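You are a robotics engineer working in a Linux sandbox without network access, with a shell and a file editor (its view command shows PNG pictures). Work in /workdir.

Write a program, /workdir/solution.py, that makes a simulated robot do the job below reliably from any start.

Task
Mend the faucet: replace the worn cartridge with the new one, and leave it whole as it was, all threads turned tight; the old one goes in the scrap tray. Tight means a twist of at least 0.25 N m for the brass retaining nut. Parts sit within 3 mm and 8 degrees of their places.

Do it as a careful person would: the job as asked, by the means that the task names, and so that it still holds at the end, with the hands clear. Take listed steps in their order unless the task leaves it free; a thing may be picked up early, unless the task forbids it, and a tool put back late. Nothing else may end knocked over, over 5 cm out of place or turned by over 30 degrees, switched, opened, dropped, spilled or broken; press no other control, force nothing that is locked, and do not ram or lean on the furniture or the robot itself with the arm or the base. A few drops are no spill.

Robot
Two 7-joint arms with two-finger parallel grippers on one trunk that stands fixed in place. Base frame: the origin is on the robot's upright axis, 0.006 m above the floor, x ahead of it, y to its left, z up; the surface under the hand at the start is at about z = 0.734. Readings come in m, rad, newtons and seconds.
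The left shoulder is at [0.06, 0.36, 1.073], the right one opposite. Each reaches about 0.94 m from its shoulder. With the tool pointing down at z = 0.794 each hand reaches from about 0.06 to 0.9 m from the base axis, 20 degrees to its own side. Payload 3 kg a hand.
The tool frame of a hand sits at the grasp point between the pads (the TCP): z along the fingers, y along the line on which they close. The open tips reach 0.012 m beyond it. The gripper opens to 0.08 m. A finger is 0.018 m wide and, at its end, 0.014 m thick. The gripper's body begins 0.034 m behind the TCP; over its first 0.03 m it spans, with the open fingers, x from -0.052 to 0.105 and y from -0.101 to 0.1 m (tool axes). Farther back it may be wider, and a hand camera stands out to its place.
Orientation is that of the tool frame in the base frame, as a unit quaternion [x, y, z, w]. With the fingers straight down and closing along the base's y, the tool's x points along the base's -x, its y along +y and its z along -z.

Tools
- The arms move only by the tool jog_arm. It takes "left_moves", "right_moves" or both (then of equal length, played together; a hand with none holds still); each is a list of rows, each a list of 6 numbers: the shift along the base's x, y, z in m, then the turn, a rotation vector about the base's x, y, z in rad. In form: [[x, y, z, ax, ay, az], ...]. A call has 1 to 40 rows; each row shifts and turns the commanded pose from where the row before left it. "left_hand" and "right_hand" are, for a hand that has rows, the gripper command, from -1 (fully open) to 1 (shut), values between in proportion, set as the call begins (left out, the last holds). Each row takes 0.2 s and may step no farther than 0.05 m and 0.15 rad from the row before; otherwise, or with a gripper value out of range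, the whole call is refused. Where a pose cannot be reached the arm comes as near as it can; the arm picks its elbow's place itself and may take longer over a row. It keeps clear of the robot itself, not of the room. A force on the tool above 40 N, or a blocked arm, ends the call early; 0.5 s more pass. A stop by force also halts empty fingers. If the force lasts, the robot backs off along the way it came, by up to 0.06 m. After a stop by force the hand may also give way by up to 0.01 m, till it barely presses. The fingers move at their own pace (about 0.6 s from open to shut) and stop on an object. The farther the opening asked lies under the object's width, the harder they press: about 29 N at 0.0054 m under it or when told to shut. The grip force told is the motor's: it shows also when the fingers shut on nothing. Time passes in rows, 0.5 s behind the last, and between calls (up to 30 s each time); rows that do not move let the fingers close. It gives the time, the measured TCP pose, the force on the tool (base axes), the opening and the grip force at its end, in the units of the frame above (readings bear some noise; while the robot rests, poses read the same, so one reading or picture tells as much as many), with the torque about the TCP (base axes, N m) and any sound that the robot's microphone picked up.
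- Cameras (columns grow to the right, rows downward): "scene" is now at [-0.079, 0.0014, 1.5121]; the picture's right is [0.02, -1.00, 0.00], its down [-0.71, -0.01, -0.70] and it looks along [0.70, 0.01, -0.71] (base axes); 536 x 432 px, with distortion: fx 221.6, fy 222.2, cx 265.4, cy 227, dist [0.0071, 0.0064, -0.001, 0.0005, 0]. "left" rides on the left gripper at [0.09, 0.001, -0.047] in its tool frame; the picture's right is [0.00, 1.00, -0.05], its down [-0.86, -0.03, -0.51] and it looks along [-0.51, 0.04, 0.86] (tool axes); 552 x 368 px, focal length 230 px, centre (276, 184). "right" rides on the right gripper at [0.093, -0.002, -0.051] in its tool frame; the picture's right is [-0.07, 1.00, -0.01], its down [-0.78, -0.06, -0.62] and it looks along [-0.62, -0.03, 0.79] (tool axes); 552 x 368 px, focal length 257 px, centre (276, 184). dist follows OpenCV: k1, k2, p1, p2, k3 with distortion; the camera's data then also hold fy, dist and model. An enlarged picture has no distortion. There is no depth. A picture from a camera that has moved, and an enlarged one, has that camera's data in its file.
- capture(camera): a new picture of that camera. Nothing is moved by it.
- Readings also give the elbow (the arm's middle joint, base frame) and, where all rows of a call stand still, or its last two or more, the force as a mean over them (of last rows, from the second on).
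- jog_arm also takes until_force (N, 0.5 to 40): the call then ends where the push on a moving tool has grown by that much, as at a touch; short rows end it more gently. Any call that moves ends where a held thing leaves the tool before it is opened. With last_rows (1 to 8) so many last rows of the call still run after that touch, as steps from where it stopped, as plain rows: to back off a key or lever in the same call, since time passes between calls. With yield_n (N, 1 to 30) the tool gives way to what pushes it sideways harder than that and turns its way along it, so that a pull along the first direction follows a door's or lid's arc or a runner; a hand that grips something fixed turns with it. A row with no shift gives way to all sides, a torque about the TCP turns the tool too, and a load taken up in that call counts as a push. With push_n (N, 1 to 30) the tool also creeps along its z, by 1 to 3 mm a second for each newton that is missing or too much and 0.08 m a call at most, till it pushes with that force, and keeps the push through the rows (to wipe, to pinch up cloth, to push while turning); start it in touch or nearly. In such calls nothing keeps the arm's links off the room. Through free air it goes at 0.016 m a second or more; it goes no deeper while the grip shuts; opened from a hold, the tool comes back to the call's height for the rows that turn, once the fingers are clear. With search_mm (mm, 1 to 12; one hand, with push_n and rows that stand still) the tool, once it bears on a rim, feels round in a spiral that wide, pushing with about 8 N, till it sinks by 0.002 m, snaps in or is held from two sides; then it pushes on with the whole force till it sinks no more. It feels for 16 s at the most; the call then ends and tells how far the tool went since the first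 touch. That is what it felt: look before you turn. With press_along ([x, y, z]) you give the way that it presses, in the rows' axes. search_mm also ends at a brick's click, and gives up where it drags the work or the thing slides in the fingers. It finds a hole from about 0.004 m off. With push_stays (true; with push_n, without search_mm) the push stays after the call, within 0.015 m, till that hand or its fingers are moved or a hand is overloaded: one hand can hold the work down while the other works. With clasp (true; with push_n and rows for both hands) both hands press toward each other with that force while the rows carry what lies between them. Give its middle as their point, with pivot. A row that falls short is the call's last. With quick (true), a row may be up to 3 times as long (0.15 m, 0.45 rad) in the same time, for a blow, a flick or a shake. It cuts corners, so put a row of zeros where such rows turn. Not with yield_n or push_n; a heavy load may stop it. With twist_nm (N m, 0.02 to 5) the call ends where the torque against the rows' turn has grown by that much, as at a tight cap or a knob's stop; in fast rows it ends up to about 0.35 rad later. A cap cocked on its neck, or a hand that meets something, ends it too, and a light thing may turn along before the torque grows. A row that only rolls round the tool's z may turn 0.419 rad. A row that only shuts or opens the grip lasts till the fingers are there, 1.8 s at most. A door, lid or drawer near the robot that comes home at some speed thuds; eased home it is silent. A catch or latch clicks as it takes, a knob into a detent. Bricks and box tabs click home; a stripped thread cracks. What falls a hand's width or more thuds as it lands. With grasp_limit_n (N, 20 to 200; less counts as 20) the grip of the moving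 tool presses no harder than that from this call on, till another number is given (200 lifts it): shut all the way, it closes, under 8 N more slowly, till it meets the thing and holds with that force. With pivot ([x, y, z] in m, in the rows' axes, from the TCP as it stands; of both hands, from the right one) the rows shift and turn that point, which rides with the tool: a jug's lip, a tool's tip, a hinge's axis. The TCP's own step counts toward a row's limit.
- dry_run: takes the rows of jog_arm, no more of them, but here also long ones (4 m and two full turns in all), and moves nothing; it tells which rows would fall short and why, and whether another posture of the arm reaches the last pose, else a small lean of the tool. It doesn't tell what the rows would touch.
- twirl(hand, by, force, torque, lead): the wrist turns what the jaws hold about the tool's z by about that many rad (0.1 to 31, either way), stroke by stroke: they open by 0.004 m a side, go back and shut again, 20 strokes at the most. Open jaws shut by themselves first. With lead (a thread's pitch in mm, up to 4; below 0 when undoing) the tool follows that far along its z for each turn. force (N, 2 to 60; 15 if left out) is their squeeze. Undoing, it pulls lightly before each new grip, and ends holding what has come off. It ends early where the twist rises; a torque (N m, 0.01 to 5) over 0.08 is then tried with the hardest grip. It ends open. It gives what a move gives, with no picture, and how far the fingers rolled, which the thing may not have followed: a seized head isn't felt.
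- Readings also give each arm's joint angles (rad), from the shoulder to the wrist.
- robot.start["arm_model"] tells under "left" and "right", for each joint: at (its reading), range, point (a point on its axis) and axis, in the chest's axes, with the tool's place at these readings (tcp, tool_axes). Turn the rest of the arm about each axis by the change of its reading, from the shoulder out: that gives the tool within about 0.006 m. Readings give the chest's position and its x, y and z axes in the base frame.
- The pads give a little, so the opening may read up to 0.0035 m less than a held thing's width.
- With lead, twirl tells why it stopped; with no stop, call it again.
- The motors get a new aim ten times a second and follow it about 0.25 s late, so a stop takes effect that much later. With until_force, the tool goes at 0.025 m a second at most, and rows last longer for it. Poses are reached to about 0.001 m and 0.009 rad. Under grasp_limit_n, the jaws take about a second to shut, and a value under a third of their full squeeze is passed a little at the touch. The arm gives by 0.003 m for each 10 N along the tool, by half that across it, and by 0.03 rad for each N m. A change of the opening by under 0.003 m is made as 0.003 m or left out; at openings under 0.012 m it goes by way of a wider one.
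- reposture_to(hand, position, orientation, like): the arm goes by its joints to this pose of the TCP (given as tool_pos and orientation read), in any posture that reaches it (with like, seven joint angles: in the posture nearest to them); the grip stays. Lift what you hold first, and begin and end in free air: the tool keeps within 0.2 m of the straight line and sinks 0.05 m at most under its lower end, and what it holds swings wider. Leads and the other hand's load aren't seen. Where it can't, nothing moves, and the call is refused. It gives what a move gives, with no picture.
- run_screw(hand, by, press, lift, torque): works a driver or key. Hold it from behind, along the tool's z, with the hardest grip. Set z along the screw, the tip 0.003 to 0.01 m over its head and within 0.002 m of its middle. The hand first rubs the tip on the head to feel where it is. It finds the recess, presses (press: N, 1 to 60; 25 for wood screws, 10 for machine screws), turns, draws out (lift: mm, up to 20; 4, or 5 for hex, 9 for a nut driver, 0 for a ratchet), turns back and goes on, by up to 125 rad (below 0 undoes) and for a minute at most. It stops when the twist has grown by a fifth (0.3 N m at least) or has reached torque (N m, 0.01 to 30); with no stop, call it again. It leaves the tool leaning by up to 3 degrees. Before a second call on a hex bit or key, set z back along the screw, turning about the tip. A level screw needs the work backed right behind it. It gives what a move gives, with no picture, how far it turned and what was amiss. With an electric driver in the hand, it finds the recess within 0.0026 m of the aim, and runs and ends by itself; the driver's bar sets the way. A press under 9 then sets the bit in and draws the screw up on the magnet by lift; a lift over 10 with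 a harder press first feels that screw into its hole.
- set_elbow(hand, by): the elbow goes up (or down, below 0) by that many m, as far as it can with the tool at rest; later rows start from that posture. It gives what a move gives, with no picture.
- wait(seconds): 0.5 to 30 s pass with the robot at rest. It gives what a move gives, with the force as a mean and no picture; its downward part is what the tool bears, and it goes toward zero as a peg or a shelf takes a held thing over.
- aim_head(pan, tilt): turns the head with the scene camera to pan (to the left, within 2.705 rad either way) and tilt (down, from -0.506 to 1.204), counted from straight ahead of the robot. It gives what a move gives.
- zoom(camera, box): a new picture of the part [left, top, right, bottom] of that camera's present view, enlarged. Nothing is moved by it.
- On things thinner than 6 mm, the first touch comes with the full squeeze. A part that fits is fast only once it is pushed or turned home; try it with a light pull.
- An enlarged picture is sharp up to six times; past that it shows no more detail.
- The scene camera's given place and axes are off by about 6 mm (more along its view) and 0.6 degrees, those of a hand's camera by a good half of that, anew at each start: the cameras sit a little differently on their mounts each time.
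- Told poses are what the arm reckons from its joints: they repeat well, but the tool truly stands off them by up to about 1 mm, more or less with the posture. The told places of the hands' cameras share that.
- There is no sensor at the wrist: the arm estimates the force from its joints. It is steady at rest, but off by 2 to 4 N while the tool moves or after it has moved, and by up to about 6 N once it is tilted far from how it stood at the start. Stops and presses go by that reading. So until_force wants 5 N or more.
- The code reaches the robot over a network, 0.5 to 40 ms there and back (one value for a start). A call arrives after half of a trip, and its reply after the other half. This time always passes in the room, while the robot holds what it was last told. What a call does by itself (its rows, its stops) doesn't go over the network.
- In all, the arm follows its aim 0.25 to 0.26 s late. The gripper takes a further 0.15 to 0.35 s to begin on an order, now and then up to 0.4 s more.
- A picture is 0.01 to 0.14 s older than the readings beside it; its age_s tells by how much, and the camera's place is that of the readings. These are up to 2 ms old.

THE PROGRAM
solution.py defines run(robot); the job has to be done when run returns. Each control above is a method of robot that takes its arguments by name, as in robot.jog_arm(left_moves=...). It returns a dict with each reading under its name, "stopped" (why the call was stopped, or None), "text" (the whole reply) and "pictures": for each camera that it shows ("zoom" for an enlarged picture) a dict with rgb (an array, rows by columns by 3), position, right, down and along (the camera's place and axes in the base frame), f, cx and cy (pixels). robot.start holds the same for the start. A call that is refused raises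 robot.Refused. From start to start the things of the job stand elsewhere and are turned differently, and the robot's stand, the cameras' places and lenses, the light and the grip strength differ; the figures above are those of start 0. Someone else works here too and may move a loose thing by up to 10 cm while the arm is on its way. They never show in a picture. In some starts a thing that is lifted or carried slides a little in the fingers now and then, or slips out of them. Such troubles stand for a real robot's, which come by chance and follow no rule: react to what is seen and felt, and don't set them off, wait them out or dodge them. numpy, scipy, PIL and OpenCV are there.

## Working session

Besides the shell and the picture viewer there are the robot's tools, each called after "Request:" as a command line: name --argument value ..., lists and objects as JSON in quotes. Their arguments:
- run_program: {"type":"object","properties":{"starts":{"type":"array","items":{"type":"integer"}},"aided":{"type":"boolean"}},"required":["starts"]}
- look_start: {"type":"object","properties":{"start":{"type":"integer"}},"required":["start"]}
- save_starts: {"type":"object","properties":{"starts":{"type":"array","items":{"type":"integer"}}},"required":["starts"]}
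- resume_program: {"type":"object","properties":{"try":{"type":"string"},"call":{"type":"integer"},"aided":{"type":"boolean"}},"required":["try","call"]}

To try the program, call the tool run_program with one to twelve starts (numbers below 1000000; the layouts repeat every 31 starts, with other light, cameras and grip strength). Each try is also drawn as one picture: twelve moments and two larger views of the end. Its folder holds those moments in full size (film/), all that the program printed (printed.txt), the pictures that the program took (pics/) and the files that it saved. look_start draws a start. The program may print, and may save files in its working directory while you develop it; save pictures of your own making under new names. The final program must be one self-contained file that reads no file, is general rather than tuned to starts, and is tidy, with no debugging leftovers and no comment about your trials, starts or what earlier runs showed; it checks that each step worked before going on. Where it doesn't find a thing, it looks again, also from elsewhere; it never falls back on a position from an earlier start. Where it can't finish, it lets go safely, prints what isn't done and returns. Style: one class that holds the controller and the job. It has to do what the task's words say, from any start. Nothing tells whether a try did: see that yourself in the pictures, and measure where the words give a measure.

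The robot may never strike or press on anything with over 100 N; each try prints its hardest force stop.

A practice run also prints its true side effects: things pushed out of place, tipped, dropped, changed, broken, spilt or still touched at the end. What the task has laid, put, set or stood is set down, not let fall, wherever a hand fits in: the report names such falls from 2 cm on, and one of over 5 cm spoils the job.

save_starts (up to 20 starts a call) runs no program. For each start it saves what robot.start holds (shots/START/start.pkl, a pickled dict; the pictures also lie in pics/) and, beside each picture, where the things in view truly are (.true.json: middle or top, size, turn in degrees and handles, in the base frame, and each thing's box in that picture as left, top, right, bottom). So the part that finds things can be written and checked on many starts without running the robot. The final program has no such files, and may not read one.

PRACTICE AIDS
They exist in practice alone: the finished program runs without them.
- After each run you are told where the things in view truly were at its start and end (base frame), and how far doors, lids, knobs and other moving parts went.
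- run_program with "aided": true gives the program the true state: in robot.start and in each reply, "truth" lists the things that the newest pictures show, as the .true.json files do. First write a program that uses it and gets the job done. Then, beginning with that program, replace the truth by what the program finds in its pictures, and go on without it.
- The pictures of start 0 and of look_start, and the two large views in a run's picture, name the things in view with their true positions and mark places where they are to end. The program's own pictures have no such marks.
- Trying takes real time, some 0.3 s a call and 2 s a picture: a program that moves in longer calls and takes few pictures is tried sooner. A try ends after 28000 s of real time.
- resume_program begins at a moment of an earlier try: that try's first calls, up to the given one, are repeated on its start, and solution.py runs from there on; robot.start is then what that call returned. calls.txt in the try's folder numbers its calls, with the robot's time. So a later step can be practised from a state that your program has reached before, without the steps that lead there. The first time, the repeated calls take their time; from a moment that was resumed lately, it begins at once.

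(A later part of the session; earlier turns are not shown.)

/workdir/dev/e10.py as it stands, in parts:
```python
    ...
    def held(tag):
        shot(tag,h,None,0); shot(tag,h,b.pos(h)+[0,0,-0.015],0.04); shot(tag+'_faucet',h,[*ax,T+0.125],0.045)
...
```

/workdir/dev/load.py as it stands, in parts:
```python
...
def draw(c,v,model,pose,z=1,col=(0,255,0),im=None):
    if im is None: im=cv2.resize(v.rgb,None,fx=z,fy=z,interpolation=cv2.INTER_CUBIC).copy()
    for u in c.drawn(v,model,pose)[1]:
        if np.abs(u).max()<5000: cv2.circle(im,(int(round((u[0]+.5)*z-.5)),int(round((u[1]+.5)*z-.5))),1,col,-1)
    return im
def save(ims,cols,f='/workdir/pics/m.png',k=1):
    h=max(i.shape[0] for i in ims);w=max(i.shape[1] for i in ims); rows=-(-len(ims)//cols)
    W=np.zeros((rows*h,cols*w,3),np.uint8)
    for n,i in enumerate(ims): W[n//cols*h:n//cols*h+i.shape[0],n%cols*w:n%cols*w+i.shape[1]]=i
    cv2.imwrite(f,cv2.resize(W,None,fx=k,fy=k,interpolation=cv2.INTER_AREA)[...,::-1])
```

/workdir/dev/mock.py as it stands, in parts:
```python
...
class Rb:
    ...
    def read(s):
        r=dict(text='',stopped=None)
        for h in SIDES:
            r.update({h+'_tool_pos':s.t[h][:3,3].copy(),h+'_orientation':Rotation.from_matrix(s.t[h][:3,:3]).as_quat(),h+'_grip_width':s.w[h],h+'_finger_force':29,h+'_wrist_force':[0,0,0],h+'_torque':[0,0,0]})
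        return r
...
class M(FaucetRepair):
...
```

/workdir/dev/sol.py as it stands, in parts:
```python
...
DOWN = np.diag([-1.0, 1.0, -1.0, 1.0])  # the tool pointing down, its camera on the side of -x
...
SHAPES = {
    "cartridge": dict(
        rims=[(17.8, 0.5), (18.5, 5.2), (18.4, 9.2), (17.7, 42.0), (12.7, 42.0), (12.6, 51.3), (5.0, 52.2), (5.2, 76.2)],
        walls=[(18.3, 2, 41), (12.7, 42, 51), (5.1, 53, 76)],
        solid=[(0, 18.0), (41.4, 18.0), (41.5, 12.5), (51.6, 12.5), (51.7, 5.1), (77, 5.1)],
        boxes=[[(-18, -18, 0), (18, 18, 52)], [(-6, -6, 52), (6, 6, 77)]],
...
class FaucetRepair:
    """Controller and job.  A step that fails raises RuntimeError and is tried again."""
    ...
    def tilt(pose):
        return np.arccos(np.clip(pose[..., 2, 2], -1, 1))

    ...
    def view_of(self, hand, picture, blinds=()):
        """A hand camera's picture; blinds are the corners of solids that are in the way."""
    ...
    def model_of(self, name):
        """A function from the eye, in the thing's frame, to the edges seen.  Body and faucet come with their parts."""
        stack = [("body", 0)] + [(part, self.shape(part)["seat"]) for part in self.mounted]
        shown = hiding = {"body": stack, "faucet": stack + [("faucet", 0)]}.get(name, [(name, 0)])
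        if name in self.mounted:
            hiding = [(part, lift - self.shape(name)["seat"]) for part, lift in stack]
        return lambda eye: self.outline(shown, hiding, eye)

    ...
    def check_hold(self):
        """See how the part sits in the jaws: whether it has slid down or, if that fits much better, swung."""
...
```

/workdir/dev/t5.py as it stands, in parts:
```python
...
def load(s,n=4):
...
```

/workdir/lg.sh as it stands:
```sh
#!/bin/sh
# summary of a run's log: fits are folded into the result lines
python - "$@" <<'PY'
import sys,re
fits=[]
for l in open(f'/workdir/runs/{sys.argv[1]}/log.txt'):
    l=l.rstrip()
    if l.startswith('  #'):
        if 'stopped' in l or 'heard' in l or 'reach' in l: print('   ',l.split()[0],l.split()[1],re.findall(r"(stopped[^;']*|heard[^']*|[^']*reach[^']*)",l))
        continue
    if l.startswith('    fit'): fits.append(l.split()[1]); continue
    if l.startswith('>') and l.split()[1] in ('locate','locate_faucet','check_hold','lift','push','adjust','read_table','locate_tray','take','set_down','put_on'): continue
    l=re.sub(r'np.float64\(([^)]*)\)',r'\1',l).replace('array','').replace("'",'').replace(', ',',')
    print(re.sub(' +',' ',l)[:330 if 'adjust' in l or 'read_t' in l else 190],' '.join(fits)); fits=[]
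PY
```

```bash
cd /workdir && grep -B7 "fell short" runs/032_start159/log.txt | cut -c1-250; for s in 155 156 157 159 160 162 165 167 168 169 170; do ./lg.sh 032_start$s | grep -E "^< (lift|check_hold) \(nut" | sed 's/ ypr[^c]*cpu 0.[0-9]//; s/< //; s/(nut,//; s/check_hold/ch/' | tr '\n' ' '; echo; done
```

```text
  #309 494.0 wait l  {'seconds': 0.5} -> [0.522, -0.2474, 0.8337] F [2.5, -0.2, -1.6] M [0.05, 0.17, 0.13] w 0.0257 0.1 q7 -1.319 
  #310 494.9 jog_arm l (2, [0.0, 0.0, 0.0, 0.0, 0.0, 0.0]) {'left_hand': 0.3568976489404093} -> [0.522, -0.2474, 0.8337] F [2.5, -0.2, -1.5] M [0.05, 0.16, 0.13] w 0.0257 0.0 q7 -1.319 ["left joints allow a turn about the tool's z of: [2.443, -3.84]"
  #311 498.1 jog_arm l (13, [-0.2, -0.6, -64.0, -0.5, 0.2, 0.3]) {'until_force': 11} -> [0.5225, -0.2484, 0.7738] F [0.7, -1.5, 4.8] M [0.15, 0.06, 0.06] w 0.0257 0.1 q7 -1.276 ["left joints allow a turn about the tool's z of: [2.443, -3.84]"]
  #312 499.0 jog_arm l (1, [-0.6, 0.4, -5.0, 0.8, 0.3, -0.3])  -> [0.5229, -0.2489, 0.7736] F [-1.1, 1.9, 13.6] M [-0.12, -0.08, 0.1] w 0.0254 0.0 q7 -1.293 ["left joints allow a turn about the tool's z of: [2.443, -3.665]"]
  #313 500.4 jog_arm l (2, [0.0, 0.0, 0.0, 0.0, 0.0, 0.0]) {'left_hand': 1.0} -> [0.5234, -0.2503, 0.7738] F [0.6, -2.6, 12.2] M [0.06, -0.15, 0.02] w 0.009 37.3 q7 -1.293 ["left joints allow a turn about the tool's z of: [2.443, -3.665]"]
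> lift ['left', 'new cartridge'] 500.4
  #314 501.9 jog_arm l (5, [0.0, 0.0, 40.0, 0.0, 0.0, 0.0])  -> [0.5221, -0.2474, 0.8048] F [-0.8, -1.3, -1.6] M [0.13, -0.14, -0.04] w 0.009 37.1 q7 -1.312 ["left joints allow a turn about the tool's z of: [2.443, -3.84]"]
!! Trouble: the left hand fell short of its goal.
lift [-0.0,0.3,-33.4]  ch [-0.0,-0.2,-32.7] 0.62 0.62 ch [-0.0,-0.0,-39.4] 0.73 0.72 lift [-0.5,-0.3,-33.5]  ch [-0.5,0.2,-36.0] 0.61 0.61 
lift [-0.5,0.2,-29.4]  ch [-0.6,0.3,-28.5] 0.64 0.63 lift [-0.0,0.3,-29.5]  ch [-0.0,0.2,-29.1] 0.58 0.59 
lift [0.2,-0.1,-33.1]  ch [0.2,-0.2,-33.6] 0.77 0.76 lift [-0.2,0.2,-33.3]  ch [-0.2,0.1,-33.3] 0.7 0.7 
lift [0.3,-0.2,-31.7]  lift [1.1,-0.3,3.6]  lift [-4.1,-0.4,2.9]  lift [-20.0,-0.6,-23.5]  ch [-20.7,0.3,-22.1] 0.59 0.67 
lift [1.0,-1.5,-28.7]  ch [1.0,0.2,-27.2] 0.71 0.72 lift [-0.1,0.0,-28.6]  ch [-0.1,0.0,-28.7] 0.75 0.75 
lift [-0.4,-0.1,-29.4]  ch [-0.4,-0.1,-28.4] 0.7 0.71 lift [0.1,0.2,-29.1]  ch [0.1,-0.1,-29.4] 0.59 0.63 
lift [0.0,-0.2,-32.6]  ch [0.0,0.1,-29.8] 0.71 0.73 lift [0.1,-0.1,-32.6]  ch [0.1,-0.0,-34.7] 0.7 0.69 
lift [-0.7,0.2,-31.5]  ch [-0.7,-0.0,-31.9] 0.67 0.67 lift [-0.3,-0.0,-31.2]  ch [-0.3,-0.4,-31.4] 0.64 0.64 
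lift [0.1,-0.1,-34.0]  ch [0.1,-0.1,-33.9] 0.6 0.65 lift [-0.3,-0.4,-34.4]  ch [0.8,-0.6,-34.3] 0.51 0.58 
lift [-0.8,-0.2,-30.7]  ch [-0.8,-0.2,-30.8] 0.76 0.78 lift [0.2,0.2,-31.3]  ch [0.2,-0.1,-31.9] 0.72 0.73 
lift [-0.2,-0.5,-30.2]  ch [-0.3,-0.3,-32.5] 0.72 0.71 lift [-0.4,0.5,-29.3]  ch [-0.4,-0.3,-28.9] 0.56 0.6 
```

```bash
cd /workdir && cat > dev/t27.py <<'EOF'
"""check_hold of the nut with and without the groove"""
from t10 import *
K=[]
for d in sorted(glob.glob('/workdir/runs/026_*')+glob.glob('/workdir/runs/032_*')):
    truth,kept=pickle.load(open(f'{d}/kept.pkl','rb'))
    K+=[k for k in kept if k['kind']=='zoom' and k['args']==('nut',) and k['held'] and FaucetRepair.tilt(k['held']['hold']@DOWN)<0.1]
base=list(SHAPES['nut']['rims']); ims=[]
for rims in (base,[r for r in base if r[1]!=29.3]):
    SHAPES['nut']['rims']=rims; out=[]
    for k in K:
        r=Rb(); c=M(r); h=k['hand']; c.poses=dict(k['poses']); c.mounted=k['mounted']; c.scale=k['scale']; c.mounts[h]=k['mount']; r.t[h]=k['tool']; c.readings.update(r.read())
        v=c.view_of(h,k['picture']); v.clear=np.unpackbits(k['clear'])[:v.clear.size].reshape(v.clear.shape); c.zoom=lambda *a:v
        c.held=SimpleNamespace(**k['held']); z=c.held.hold[2,3]; FaucetRepair.check_hold(c); out.append(round(1e3*(c.held.hold[2,3]-z),1))
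        if abs(out[-1])>2.4 and rims is base: ims.append(draw(c,v,c.model_of('nut'),k['tool']@np.linalg.inv(c.held.hold)))
        v.fields.clear()
    print([float(o) for o in out])
save(ims[:6],3,k=0.8)
EOF
OMP_NUM_THREADS=1 python dev/t27.py
```

```text
[-3.0, 0.1, -1.6, 0.4, -0.5, -0.7, -0.8, -0.1, 0.4, -0.1, -0.8, -0.2, -0.3, 2.9, 1.0, 0.0, -0.4, 0.1, 5.4, 1.0, 0.1, 0.5, 0.2, -0.8, 6.8, 2.5, -1.0, -0.4, 0.6, 0.0, -1.5, 0.1, -1.0, 0.3, -0.4, 0.3, -2.8, 2.1, 0.4, 0.1, -0.2, -0.1, 0.1, 0.6, 2.3, -0.5]
[-3.0, 0.1, -1.6, 0.5, -0.6, -0.7, -0.7, -0.0, 0.4, -0.1, -0.8, -0.1, -0.4, 2.9, 0.8, 0.1, -0.3, 0.2, 5.4, 0.9, 0.2, 0.5, 0.2, -0.7, 6.9, 2.6, -0.9, -0.4, 0.6, 0.0, -1.5, 0.2, -0.9, -0.1, -0.4, 0.4, -2.8, 2.2, 0.5, 0.2, -0.6, -0.0, 0.2, 0.4, 2.4, -0.4]
```

View /workdir/pics/m.png

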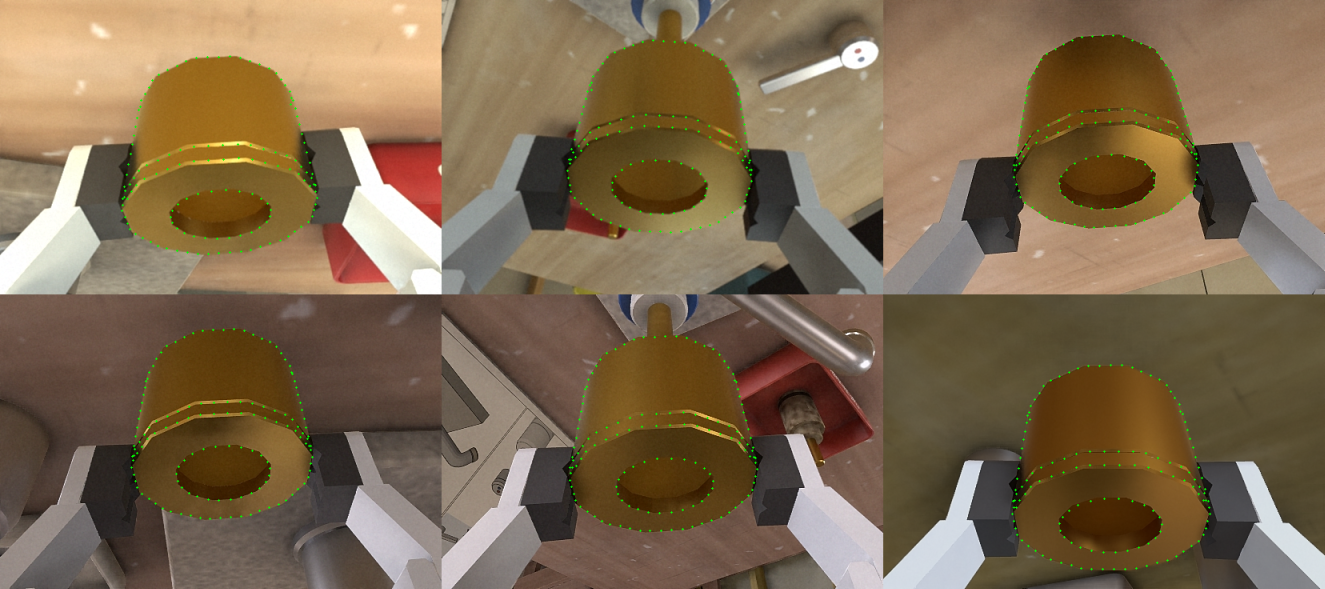

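```bash
cd /workdir && wc -l src/*.py && cat mk.sh
```

```text
  112 src/00_head.py
   24 src/10_class.py
  273 src/20_vision.py
  323 src/30_motion.py
  301 src/40_find.py
  301 src/50_handle.py
   92 src/60_job.py
 1426 total
#!/bin/sh
cd /workdir
if [ "$1" = dev ]; then shift; cat src/[0-9]*.py dev/wrap.py dev/full.py "$@" > solution.py; else cat src/[0-9]*.py > solution.py; fi
python -c "import ast;ast.parse(open('solution.py').read())"; python -m pyflakes solution.py 2>/dev/null; wc -l solution.py
```

```bash
cd /workdir && cat src/00_head.py src/10_class.py
```

```text
"""Replace the worn cartridge of a mixer faucet and put the faucet together again.

The hand cameras find every part by fitting its edges.  Lever, dome and nut are taken off and set
aside on bare table, the cartridges are exchanged, and the three go back on in reverse order.
"""

import itertools
import re
from functools import partial
from types import SimpleNamespace

import cv2
import numpy as np
from scipy.optimize import least_squares
from scipy.spatial.transform import Rotation

MM = 1e-3
DEG = np.pi / 180
UP = np.array([0.0, 0.0, 1.0])
DOWN = np.diag([-1.0, 1.0, -1.0, 1.0])  # the tool pointing down, its camera on the side of -x
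SIDES = {"left": 1, "right": -1}
PARTS = ("lever", "dome", "nut", "worn cartridge", "new cartridge")

# Shapes in mm; their common scale is measured.  A frame has its origin in the middle of the thing's
# foot and z along its axis; the lever's handle and the spout point along x.
#   rims: (radius, z) of circular edges        walls: (radius, from z, to z) of cylinders
#   lines: chains of straight edges            solid, bar: (z, radius) profile and box that hide edges
#   boxes: corners of what must be kept clear of        sight: (x, z, radius) of what a close view shows
#   grips: (x, z, unscaled addition to z, width) where the jaws take it; all but the first are for a fallen part
#   pitches: degrees at which it can rest      seat: height of the foot on the faucet
#   entry, resists: heights over the seat at which the close fit begins, and at which it takes force
#   tips: opening and height at which the fingertips can press a part that snaps on
SHAPES = {
    "cartridge": dict(
        rims=[(17.8, 0.5), (18.5, 5.2), (18.4, 9.2), (17.7, 42.0), (12.7, 42.0), (12.6, 51.3), (5.0, 52.2), (5.2, 76.2)],
        walls=[(18.3, 2, 41), (12.7, 42, 51), (5.1, 53, 76)],
        solid=[(0, 18.0), (41.4, 18.0), (41.5, 12.5), (51.6, 12.5), (51.7, 5.1), (77, 5.1)],
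        boxes=[[(-18, -18, 0), (18, 18, 52)], [(-6, -6, 52), (6, 6, 77)]],
        grips=[(0, 52.2, 15.5, 10.2), (0, 22, 0, 36.0)],
        sight=(0, 38, 45), pitches=(0, 90), seat=88.5, entry=24, resists=20.5),
    "nut": dict(
        corners=12,
        rims=[(22.2, 0.0), (25.0, 0.0), (24.9, 29.3), (24.9, 32.8), (13.0, 33.5)],
        walls=[(24.9, 1, 32)],
        solid=[(0, 24.1), (33.5, 24.1)],
        boxes=[[(-24, -24, 0), (24, 24, 34)]],
        grips=[(0, 64.9, -31, 48.0), (0, 5, 0, 48.0)],
        sight=(0, 17, 35), pitches=(0, 90, 180), seat=100.7, entry=13, resists=4.5),
    "dome": dict(
        rims=[(27.7, 0.0), (25.1, 39.7), (13.1, 42.8)],
        walls=[(27.7, 1, 33)],
        solid=[(0, 27.7), (34.7, 27.7), (39.7, 24.5), (41.6, 15.0)],
        boxes=[[(-27, -27, 0), (27, 27, 42)]],
        grips=[(0, 66.6, -31, 54.6), (0, 5, 0, 54.6)],
        sight=(0, 21, 38), pitches=(0, 90, 180), seat=99.0, entry=37, resists=2.0, tips=(28, 41.6)),
    "lever": dict(
        rims=[(5.3, 0.0), (17.8, 0.4), (17.8, 23.8), (14.6, 27.1)],
        walls=[(17.8, 1, 23)],
        dots=[(5.2, 3.0, 27.0), (-5.2, 3.0, 27.0)],
        lines=[[(20, 7.7, 23.5), (84, 7.6, 24.4)], [(20, -7.7, 23.5), (84, -7.6, 24.4)],
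               [(86.9, -6, 25.5), (86.9, 6, 25.5)],
               [(20, 6.9, 16.9), (86, 6.9, 17.7), (86, -6.9, 17.7), (20, -6.9, 16.9)]],
        solid=[(0, 17.7), (24, 17.7), (27, 14.2)], bar=[(10, -7, 17), (85, 7, 23.4)],
        boxes=[[(-18, -18, 0), (18, 18, 27)], [(18, -8, 16), (88, 8, 27)]],
        grips=[(0, 0, 16.5, 35.0), (58, 23, 3, 15.3), (0, 27, -18, 35.0)],
        sight=(33, 18, 58), pitches=(0, 13, 80, 180), seat=147.4, entry=19, resists=3.0, tips=(0, 27)),
    "body": dict(
        rims=[(27.3, 99.1), (22.0, 99.4), (21.4, 112.3), (18.6, 110.7)],
        walls=[(27.5, 70, 98), (22.0, 100, 111)],
        solid=[(21, 27.5), (98, 27.5), (98.8, 21.8), (110, 21.8)],
        boxes=[[(-28, -28, 0), (28, 28, 112)]],
        sight=(0, 130, 52)),
    "faucet": dict(
        rims=[(33.0, 22.0)],
        walls=[(27.5, 30, 70)],
        lines=[[(127, 0, 20), (-43.3, 119.5, 20), (-127, 0, 20), (43.3, -119.5, 20), (127, 0, 20)],
               [(32, 11.5, 60), (130, 11.5, 99)], [(32, -11.5, 60), (130, -11.5, 99)]],
        boxes=[[(20, -13, 0), (75, 13, 92)], [(75, -14, 0), (176, 14, 117)]],
        slab=(-35 * DEG, [(-104, -73, 0), (104, 73, 21)]),
        sight=(20, 50, 160)),
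    "leaflet": dict(
        unscaled=True,
        lines=[[(-210, -96, 2), (210, -96, 2), (210, 59, 264), (-210, 59, 264), (-210, -96, 2)],
               [(79, -79, 30), (197, -79, 30), (197, -38, 100), (79, -38, 100), (79, -79, 30)]],
        boxes=[[(-212, 19.5 * k - 98, 0), (212, 98 - 4.5 * k, 33.3 * (k + 1))] for k in range(8)]),
}

# The arms, in m and rad, and spheres (x, y, z, radius) that cover a gripper's body and its camera.
UPPER_ARM, FOREARM, FOREARM_CRANK, WRIST_OFFSET, TOOL_LENGTH, PALM = 0.3266, 0.3928, 0.2116, 0.088, 0.207, 0.0335
LONGEST_SPAN, WIDEST_TURN, WIDEST_TILT = 0.714, 2.7, 62 * DEG
TURNS, LEANS = np.arange(0, 360, 30) * DEG, np.arange(-180, 180, 10) * DEG
STIFFNESS = 1850.0  # N/m against a push down
HAND_SPHERES = np.array([(0, y, -0.066, 0.032) for y in (-0.075, -0.04, 0, 0.04, 0.075)]
                        + [(-0.028, y, -0.06, 0.026) for y in (-0.05, 0, 0.05)]
                        + [(0.09, 0, -0.055, 0.022), (0.06, 0, -0.085, 0.028), (0, 0, -0.15, 0.075), (0, 0, -0.22, 0.07)])

# Views that tell how a hand camera sits: the wrist's turn, its sway, the thing's place in the tool's axes.
CALIBRATION_VIEWS = [(0.0, 0.0, (0, 0, 0.2)), (-2.0, 0.0, (0, 0, 0.16)), (-2.0, 0.0, (0, 0, 0.09)),
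                     (-0.6, 0.3, (0.02, 0.05, 0.13)), (0.0, 0.0, (0.04, 0, 0.095)), (0.6, -0.3, (0.02, -0.05, 0.11)),
                     (2.0, 0.0, (0, 0, 0.09)), (2.0, 0.0, (0, 0, 0.17))]

TABLE_GUESS = 0.74
TRAY_FLOOR = 0.004
CELL = 0.004
GRID = np.dstack(np.meshgrid(np.arange(0.2, 1.12, CELL), np.arange(-0.7, 0.7, CELL)))
GOOD_MATCH = 0.34
HOVER = 0.065
JAW_PLAY = 0.016
PITCH = 1.5 * MM
TIGHT = 0.4  # N m: the 0.25 asked for, and a margin for the reading
LIGHT, STEADYING, FIRM = 4.0, 12.0, 31.0  # N
ATTEMPTS = 8


class FaucetRepair:
    """Controller and job.  A step that fails raises RuntimeError and is tried again."""

    def __init__(self, robot):
        self.robot = robot
        self.readings = dict(robot.start)
        self.sounds = []
        self.strain = np.zeros(3)  # how far the commanded place is off the tool's during a push
        self.cameras = {}  # hand -> its camera's last picture and the tool's pose then
        self.mounts = {hand: np.zeros(6) for hand in SIDES}
        self.calibrated = False
        self.working = "right"  # the hand that has to make room before the other one moves
        self.failures = 0  # of the present step
        self.scale = 0.96
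        self.table = TABLE_GUESS
        self.poses = {}  # thing -> 4x4 pose
        self.lost = {}  # part -> where it last was
        self.mounted = ["worn cartridge", "nut", "dome", "lever"]
        self.held = None  # name, hand, width, and the hold: the tool's pose in the part's frame
        self.tray = None  # a box is a pose and its half sizes
        self.clutter = []
        self.bare = None  # for each cell of the grid, how far the bare table reaches round it
```

```bash
cd /workdir && cat src/20_vision.py
```

```text
    # ------------------------------------------------------------------ geometry

    @staticmethod
    def frame(position=(0, 0, 0), yaw=0.0, pitch=0.0, roll=0.0):
        """4x4 pose: turned about z, then about its own y, then about its own x."""
        pose = np.eye(4)
        pose[:3, :3] = Rotation.from_euler("ZYX", [yaw, pitch, roll]).as_matrix()
        pose[:3, 3] = position
        return pose

    @staticmethod
    def shifted(pose, by):
        pose = pose.copy()
        pose[..., :3, 3] += by
        return pose

    @staticmethod
    def placed(pose, points):
        return np.asarray(points, float) @ pose[:3, :3].T + pose[:3, 3]

    @staticmethod
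    def unit(vectors):
        return vectors / np.maximum(np.linalg.norm(vectors, axis=-1, keepdims=True), 1e-12)

    @staticmethod
    def wrapped(angle, period=2 * np.pi):
        return (angle + period / 2) % period - period / 2

    @staticmethod
    def heading(vector):
        return np.arctan2(vector[..., 1], vector[..., 0])

    @staticmethod
    def tilt(pose):
        return np.arccos(np.clip(pose[..., 2, 2], -1, 1))

    # ------------------------------------------------------------------ pictures

    def view_of(self, hand, picture, blinds=()):
        """A hand camera's picture; blinds are the corners of solids that are in the way."""
        rgb = np.asarray(picture["rgb"])
        view = SimpleNamespace(hand=hand, picture=picture, rgb=rgb, f=picture["f"], fields={},
                               centre=np.array([picture["cx"], picture["cy"]]) - 0.5,
                               clear=np.pad(np.ones(np.array(rgb.shape[:2]) - 6, np.uint8), 3))
        self.correct(view, self.mounts[hand])
        for corners in blinds:
            pixels = np.clip(self.project(view, corners), -5000, 5000).round().astype(np.int32)
            cv2.fillConvexPoly(view.clear, cv2.convexHull(pixels), 0)
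        return view

    @staticmethod
    def correct(view, mount):
        """Set the view's camera: as told, but for the mount's error (a shift and a turn in the camera's axes)."""
        axes = np.array([view.picture[key] for key in ("right", "down", "along")], float)
        view.eye = np.array(view.picture["position"]) + mount[:3] @ axes
        view.axes = Rotation.from_rotvec(mount[3:]).as_matrix() @ axes

    @staticmethod
    def project(view, points):
        local = (np.asarray(points) - view.eye) @ view.axes.T
        return view.centre + view.f * local[..., :2] / np.maximum(local[..., 2:], 1e-3)

    @staticmethod
    def on_level(view, pixels, z):
        """Where the rays through the pixels meet the level plane at height z."""
        flat = (np.asarray(pixels, float) - view.centre) / view.f
        rays = np.concatenate([flat, np.ones_like(flat[..., :1])], -1) @ view.axes
        return view.eye + rays * (z - view.eye[2]) / np.minimum(rays[..., 2:], -1e-3)

    @staticmethod
    def pixels_per_metre(view, point):
        return view.f / max((point - view.eye) @ view.axes[2], 0.02)

    @staticmethod
    def cells(view, pixels):
        """Rows and columns of the pixels; those outside the picture fall on its border."""
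        pixels = np.clip(pixels + 0.5, 0, np.array(view.clear.shape[::-1]) - 1).astype(int)
        return pixels[..., 1], pixels[..., 0]

    @staticmethod
    def sample(image, pixels):
        pixels = pixels.astype(np.float32)
        return cv2.remap(image, pixels[..., 0], pixels[..., 1], cv2.INTER_LINEAR)

    @staticmethod
    def colours(view):
        """Logarithmic brightness, redness and blueness."""
        if "colours" not in view.fields:
            red, green, blue = np.log(cv2.GaussianBlur(view.rgb.astype(np.float32), (0, 0), 0.9) + 25).transpose(2, 0, 1)
            view.fields["colours"] = np.dstack([(red + green + blue) / 3, red - green, blue - (red + green) / 2])
        return view.fields["colours"]

    def edge_field(self, view):
        """Cosine and sine of twice the edges' direction, with length near 1 on the crest of a clear edge."""
        if "edges" not in view.fields:
            image = self.colours(view) * np.float32([1.0, 1.5, 1.5])
            dx, dy = cv2.Sobel(image, -1, 1, 0, scale=0.125), cv2.Sobel(image, -1, 0, 1, scale=0.125)
            xx, yy, xy = (dx * dx).sum(2), (dy * dy).sum(2), (dx * dy).sum(2)
            crest = cv2.dilate(xx + yy, np.ones((5, 5), np.uint8)) + max(4 * np.median(xx + yy), 0.012 ** 2)
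            view.fields["edges"] = np.dstack([xx - yy, 2 * xy]) * np.float32(view.clear / crest)[..., None]
        return view.fields["edges"]

    def edges_near(self, view, radius):
        """For each of 12 directions, the strongest such edge within the radius of each pixel."""
        if radius not in view.fields:
            field = self.edge_field(view)
            length = np.linalg.norm(field, axis=2)
            disc = cv2.getStructuringElement(cv2.MORPH_ELLIPSE, (2 * radius + 1, 2 * radius + 1))
            layers = []
            for angle in np.arange(12) * np.pi / 6:
                along = np.maximum(2 * field @ np.float32([np.cos(angle), np.sin(angle)]) - length, 0)
                layers.append(np.pad(cv2.GaussianBlur(cv2.dilate(along, disc), (0, 0), 0.4 * radius)[1:-1, 1:-1], 1))
            view.fields[radius] = np.array(layers)
        return view.fields[radius]

    # ------------------------------------------------------------------ fitting shapes to edges

    def along_lines(self, lines, spacing):
        """Points and directions along straight edges."""
        points, tangents = [], []
        for start, end in np.asarray(lines, float):
            count = max(2, round(np.linalg.norm(end - start) / spacing))
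            points.append(start + (end - start) * (np.arange(count)[:, None] + 0.5) / count)
            tangents.append(np.tile(self.unit(end - start), (count, 1)))
        return np.vstack(points), np.vstack(tangents)

    @staticmethod
    def shape(name):
        return SHAPES[name.split()[-1]]

    def size(self, name, key):
        """A measure of the thing, in m."""
        return np.array(self.shape(name)[key]) * MM * (1.0 if "unscaled" in self.shape(name) else self.scale)

    def middle(self, name, pose=None):
        x, z, _ = self.size(name, "sight")
        return self.placed(self.poses[name] if pose is None else pose, (x, 0, z))

    def edges_of(self, shape, eye):
        """Points (mm) and directions on the shape's edges, with its cylinders' outlines as the eye sees them."""

        def ring(radius, z, angles):
            return np.stack([radius * np.cos(angles), radius * np.sin(angles), np.full(len(angles), z)], 1)

        side = 2 * np.pi / shape.get("corners", 1)
        lines = [pair for chain in shape.get("lines", []) for pair in itertools.pairwise(chain)]
        circles = list(shape.get("dots", []))
        for radius, z in shape.get("rims", []):
            if "corners" in shape:
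                lines += itertools.pairwise(ring(radius, z, side * (np.arange(shape["corners"] + 1) + 0.5)))
            else:
                circles.append((0, radius, z))
        for radius, low, high in shape.get("walls", []):
            angles = self.heading(eye) + np.array([1, -1]) * np.arccos(radius / max(np.hypot(*eye[:2]), radius))
            if "corners" in shape:
                angles = side * (angles // side + 0.5)
            lines += zip(ring(radius, low, angles), ring(radius, high, angles))
        pieces = [self.along_lines(lines, 3.0)]
        for y, radius, z in circles:
            angles = np.linspace(0, 2 * np.pi, round(12 + 1.5 * radius), endpoint=False)
            pieces.append((ring(radius, z, angles) + [0, y, 0], ring(1, 0, angles + np.pi / 2)))
        return [np.vstack(part) for part in zip(*pieces)]

    def outline(self, shown, hiding, eye):
        """Points and directions on the edges that the eye sees; the things are given as (name, height in mm)."""
        metres = MM * (1.0 if "unscaled" in self.shape(shown[0][0]) else self.scale)
        eye = eye / metres
        edges = [self.edges_of(self.shape(name), eye) for name, _ in shown]
        points = np.vstack([edge[0] + lift * UP for edge, (_, lift) in zip(edges, shown)])
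        rays = points[:, None] + self.unit(eye - points)[:, None] * np.geomspace(1.5, 90, 22)[:, None]
        hidden = np.zeros(rays.shape[:2], bool)
        for name, lift in hiding:
            shape, z = self.shape(name), rays[..., 2] - lift
            if "solid" in shape:
                heights, radii = np.transpose(shape["solid"])
                width = np.minimum(np.interp(z - 0.4, heights, radii, 0, 0), np.interp(z + 0.4, heights, radii, 0, 0))
                hidden |= np.hypot(rays[..., 0], rays[..., 1]) < width - 0.25
            if "bar" in shape:
                low, high = np.array(shape["bar"]) + lift * UP
                hidden |= np.all((rays > low) & (rays < high), -1)
        seen = ~hidden.any(1)
        return points[seen] * metres, np.vstack([edge[1] for edge in edges])[seen]

    def model_of(self, name):
        """A function from the eye, in the thing's frame, to the edges seen.  Body and faucet come with their parts."""
        stack = [("body", 0)] + [(part, self.shape(part)["seat"]) for part in self.mounted]
        shown = hiding = {"body": stack, "faucet": stack + [("faucet", 0)]}.get(name, [(name, 0)])
        if name in self.mounted:
            hiding = [(part, lift - self.shape(name)["seat"]) for part, lift in stack]
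        return lambda eye: self.outline(shown, hiding, eye)

    def drawn(self, view, model, pose):
        """The model's edge points in its own frame, their pixels, and the edges' normals in the picture."""
        points, tangents = model(self.placed(np.linalg.inv(pose), view.eye))
        pixels = self.project(view, self.placed(pose, points))
        along = self.unit(self.project(view, self.placed(pose, points + 1e-4 * tangents)) - pixels)
        return points, pixels, along[:, ::-1] * [1, -1]

    def edge_strength(self, view, pixels, normals, steps):
        """Strength of edges of the expected direction, at steps along each normal."""
        field = self.sample(self.edge_field(view), pixels[:, None] + normals[:, None] * steps[:, None])
        double = 2 * self.heading(normals)[:, None]
        along = field[..., 0] * np.cos(double) + field[..., 1] * np.sin(double)
        return np.maximum(3 * along - 2 * np.linalg.norm(field, axis=2), 0)

    def match(self, views, model, pose, tolerance=0.7):
        """How well the model's edges lie on edges of the pictures, within the tolerance in pixels; from 0 to 1."""
        scores = []
        for view in views:
            _, pixels, normals = self.drawn(view, model, pose)
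            strength = self.edge_strength(view, pixels, normals, np.linspace(-tolerance, tolerance, 7)).max(1)
            scores.append(strength.sum() / max(view.clear[self.cells(view, pixels)].sum(), 0.6 * len(pixels)))
        return float(np.mean(scores))

    def sweep(self, view, model, pose, shifts, radius):
        """Rough match of the model for each of the shifts; edges count within the radius in pixels."""
        points, pixels, normals = self.drawn(view, model, pose)
        some = slice(None, None, max(1, len(points) // 110))
        layers = self.edges_near(view, int(np.clip(round(radius), 1, 12)))
        layer = np.round(self.heading(normals[some]) * 12 / np.pi).astype(int) % 12
        row, column = self.cells(view, self.project(view, self.placed(pose, points[some]) + shifts[:, None]))
        return layers[layer, row, column].sum(1) / np.maximum(view.clear[row, column].sum(1), 0.6 * len(layer))

    def refine(self, views, model, pose, slack, reach, axes=np.eye(3)):
        """Pull the model onto the edges that lie within reach (m) of it.

        slack tells how far it may shift along, and turn about, each of the axes (0: not at all).
        """
        slack = np.asarray(slack, float)
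        free = slack > 0
        gone = np.zeros(6)
        for share in (1, 1, 0.6, 0.6, 0.35, 0.2, 0.1, 0.1):
            rows, errors = [np.diag(1 / slack[free])], [-gone[free] / slack[free]]
            for view in views:
                points, pixels, normals = self.drawn(view, model, pose)
                density = self.pixels_per_metre(view, pose[:3, 3])
                span = max(2.0, share * reach * density)
                steps = np.linspace(-1.5 * span, 1.5 * span, 2 * int(2 * span) + 9)
                strength = self.edge_strength(view, pixels, normals, steps)
                best = steps[np.argmax(strength * np.exp(-0.5 * (steps / span) ** 2), 1)]
                around = (strength * np.exp(-0.25 * (steps - best[:, None]) ** 2)) ** 2
                offset = (around * steps).sum(1) / (around.sum(1) + 1e-9)
                weight = np.sqrt(around.max(1) ** 0.5 / (1 + (2 * offset / span) ** 2)) / span
                arms = points @ pose[:3, :3].T
                motions = [np.broadcast_to(axis, arms.shape) for axis in axes.T]
                motions += [np.cross(axis, arms) for axis in axes.T]
                moved = self.project(view, arms + pose[:3, 3] + 1e-5 * np.array(motions)[free])
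                rows.append((((moved - pixels) * normals).sum(2) * weight).T / 1e-5)
                errors.append(offset * weight)
            change = np.zeros(6)
            change[free] = np.linalg.lstsq(np.vstack(rows), np.concatenate(errors), rcond=None)[0]
            gone += change
            pose = self.shifted(pose, axes @ change[:3])
            pose[:3, :3] = Rotation.from_rotvec(axes @ change[3:]).as_matrix() @ pose[:3, :3]
        return pose

    def fit(self, views, model, guesses, spread, step, slack, axes=np.eye(3), tries=4, tolerance=0.7):
        """The best pose of the model within the spread (along the axes) of any guess, and its match."""
        ticks = [np.arange(-round(size / step), round(size / step) + 1) * step for size in spread]
        shifts = np.array(list(itertools.product(*ticks))) @ axes.T
        middle = np.mean([guess[:3, 3] for guess in guesses], 0)
        rough = []
        for guess in guesses:
            scores = sum(self.sweep(view, model, guess, shifts, 0.7 * step * self.pixels_per_metre(view, middle))
                         for view in views)
            for _ in range(min(2, len(shifts))):
                best = scores.argmax()
                rough.append((scores[best], self.shifted(guess, shifts[best])))
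                scores = np.where(np.linalg.norm(shifts - shifts[best], axis=1) < 1.5 * step, 0, scores)
        rough.sort(key=lambda entry: -entry[0])
        poses = [self.refine(views, model, pose, slack, step, axes) for _, pose in rough[:tries]]
        return max(((pose, self.match(views, model, pose, tolerance)) for pose in poses), key=lambda entry: entry[1])
```

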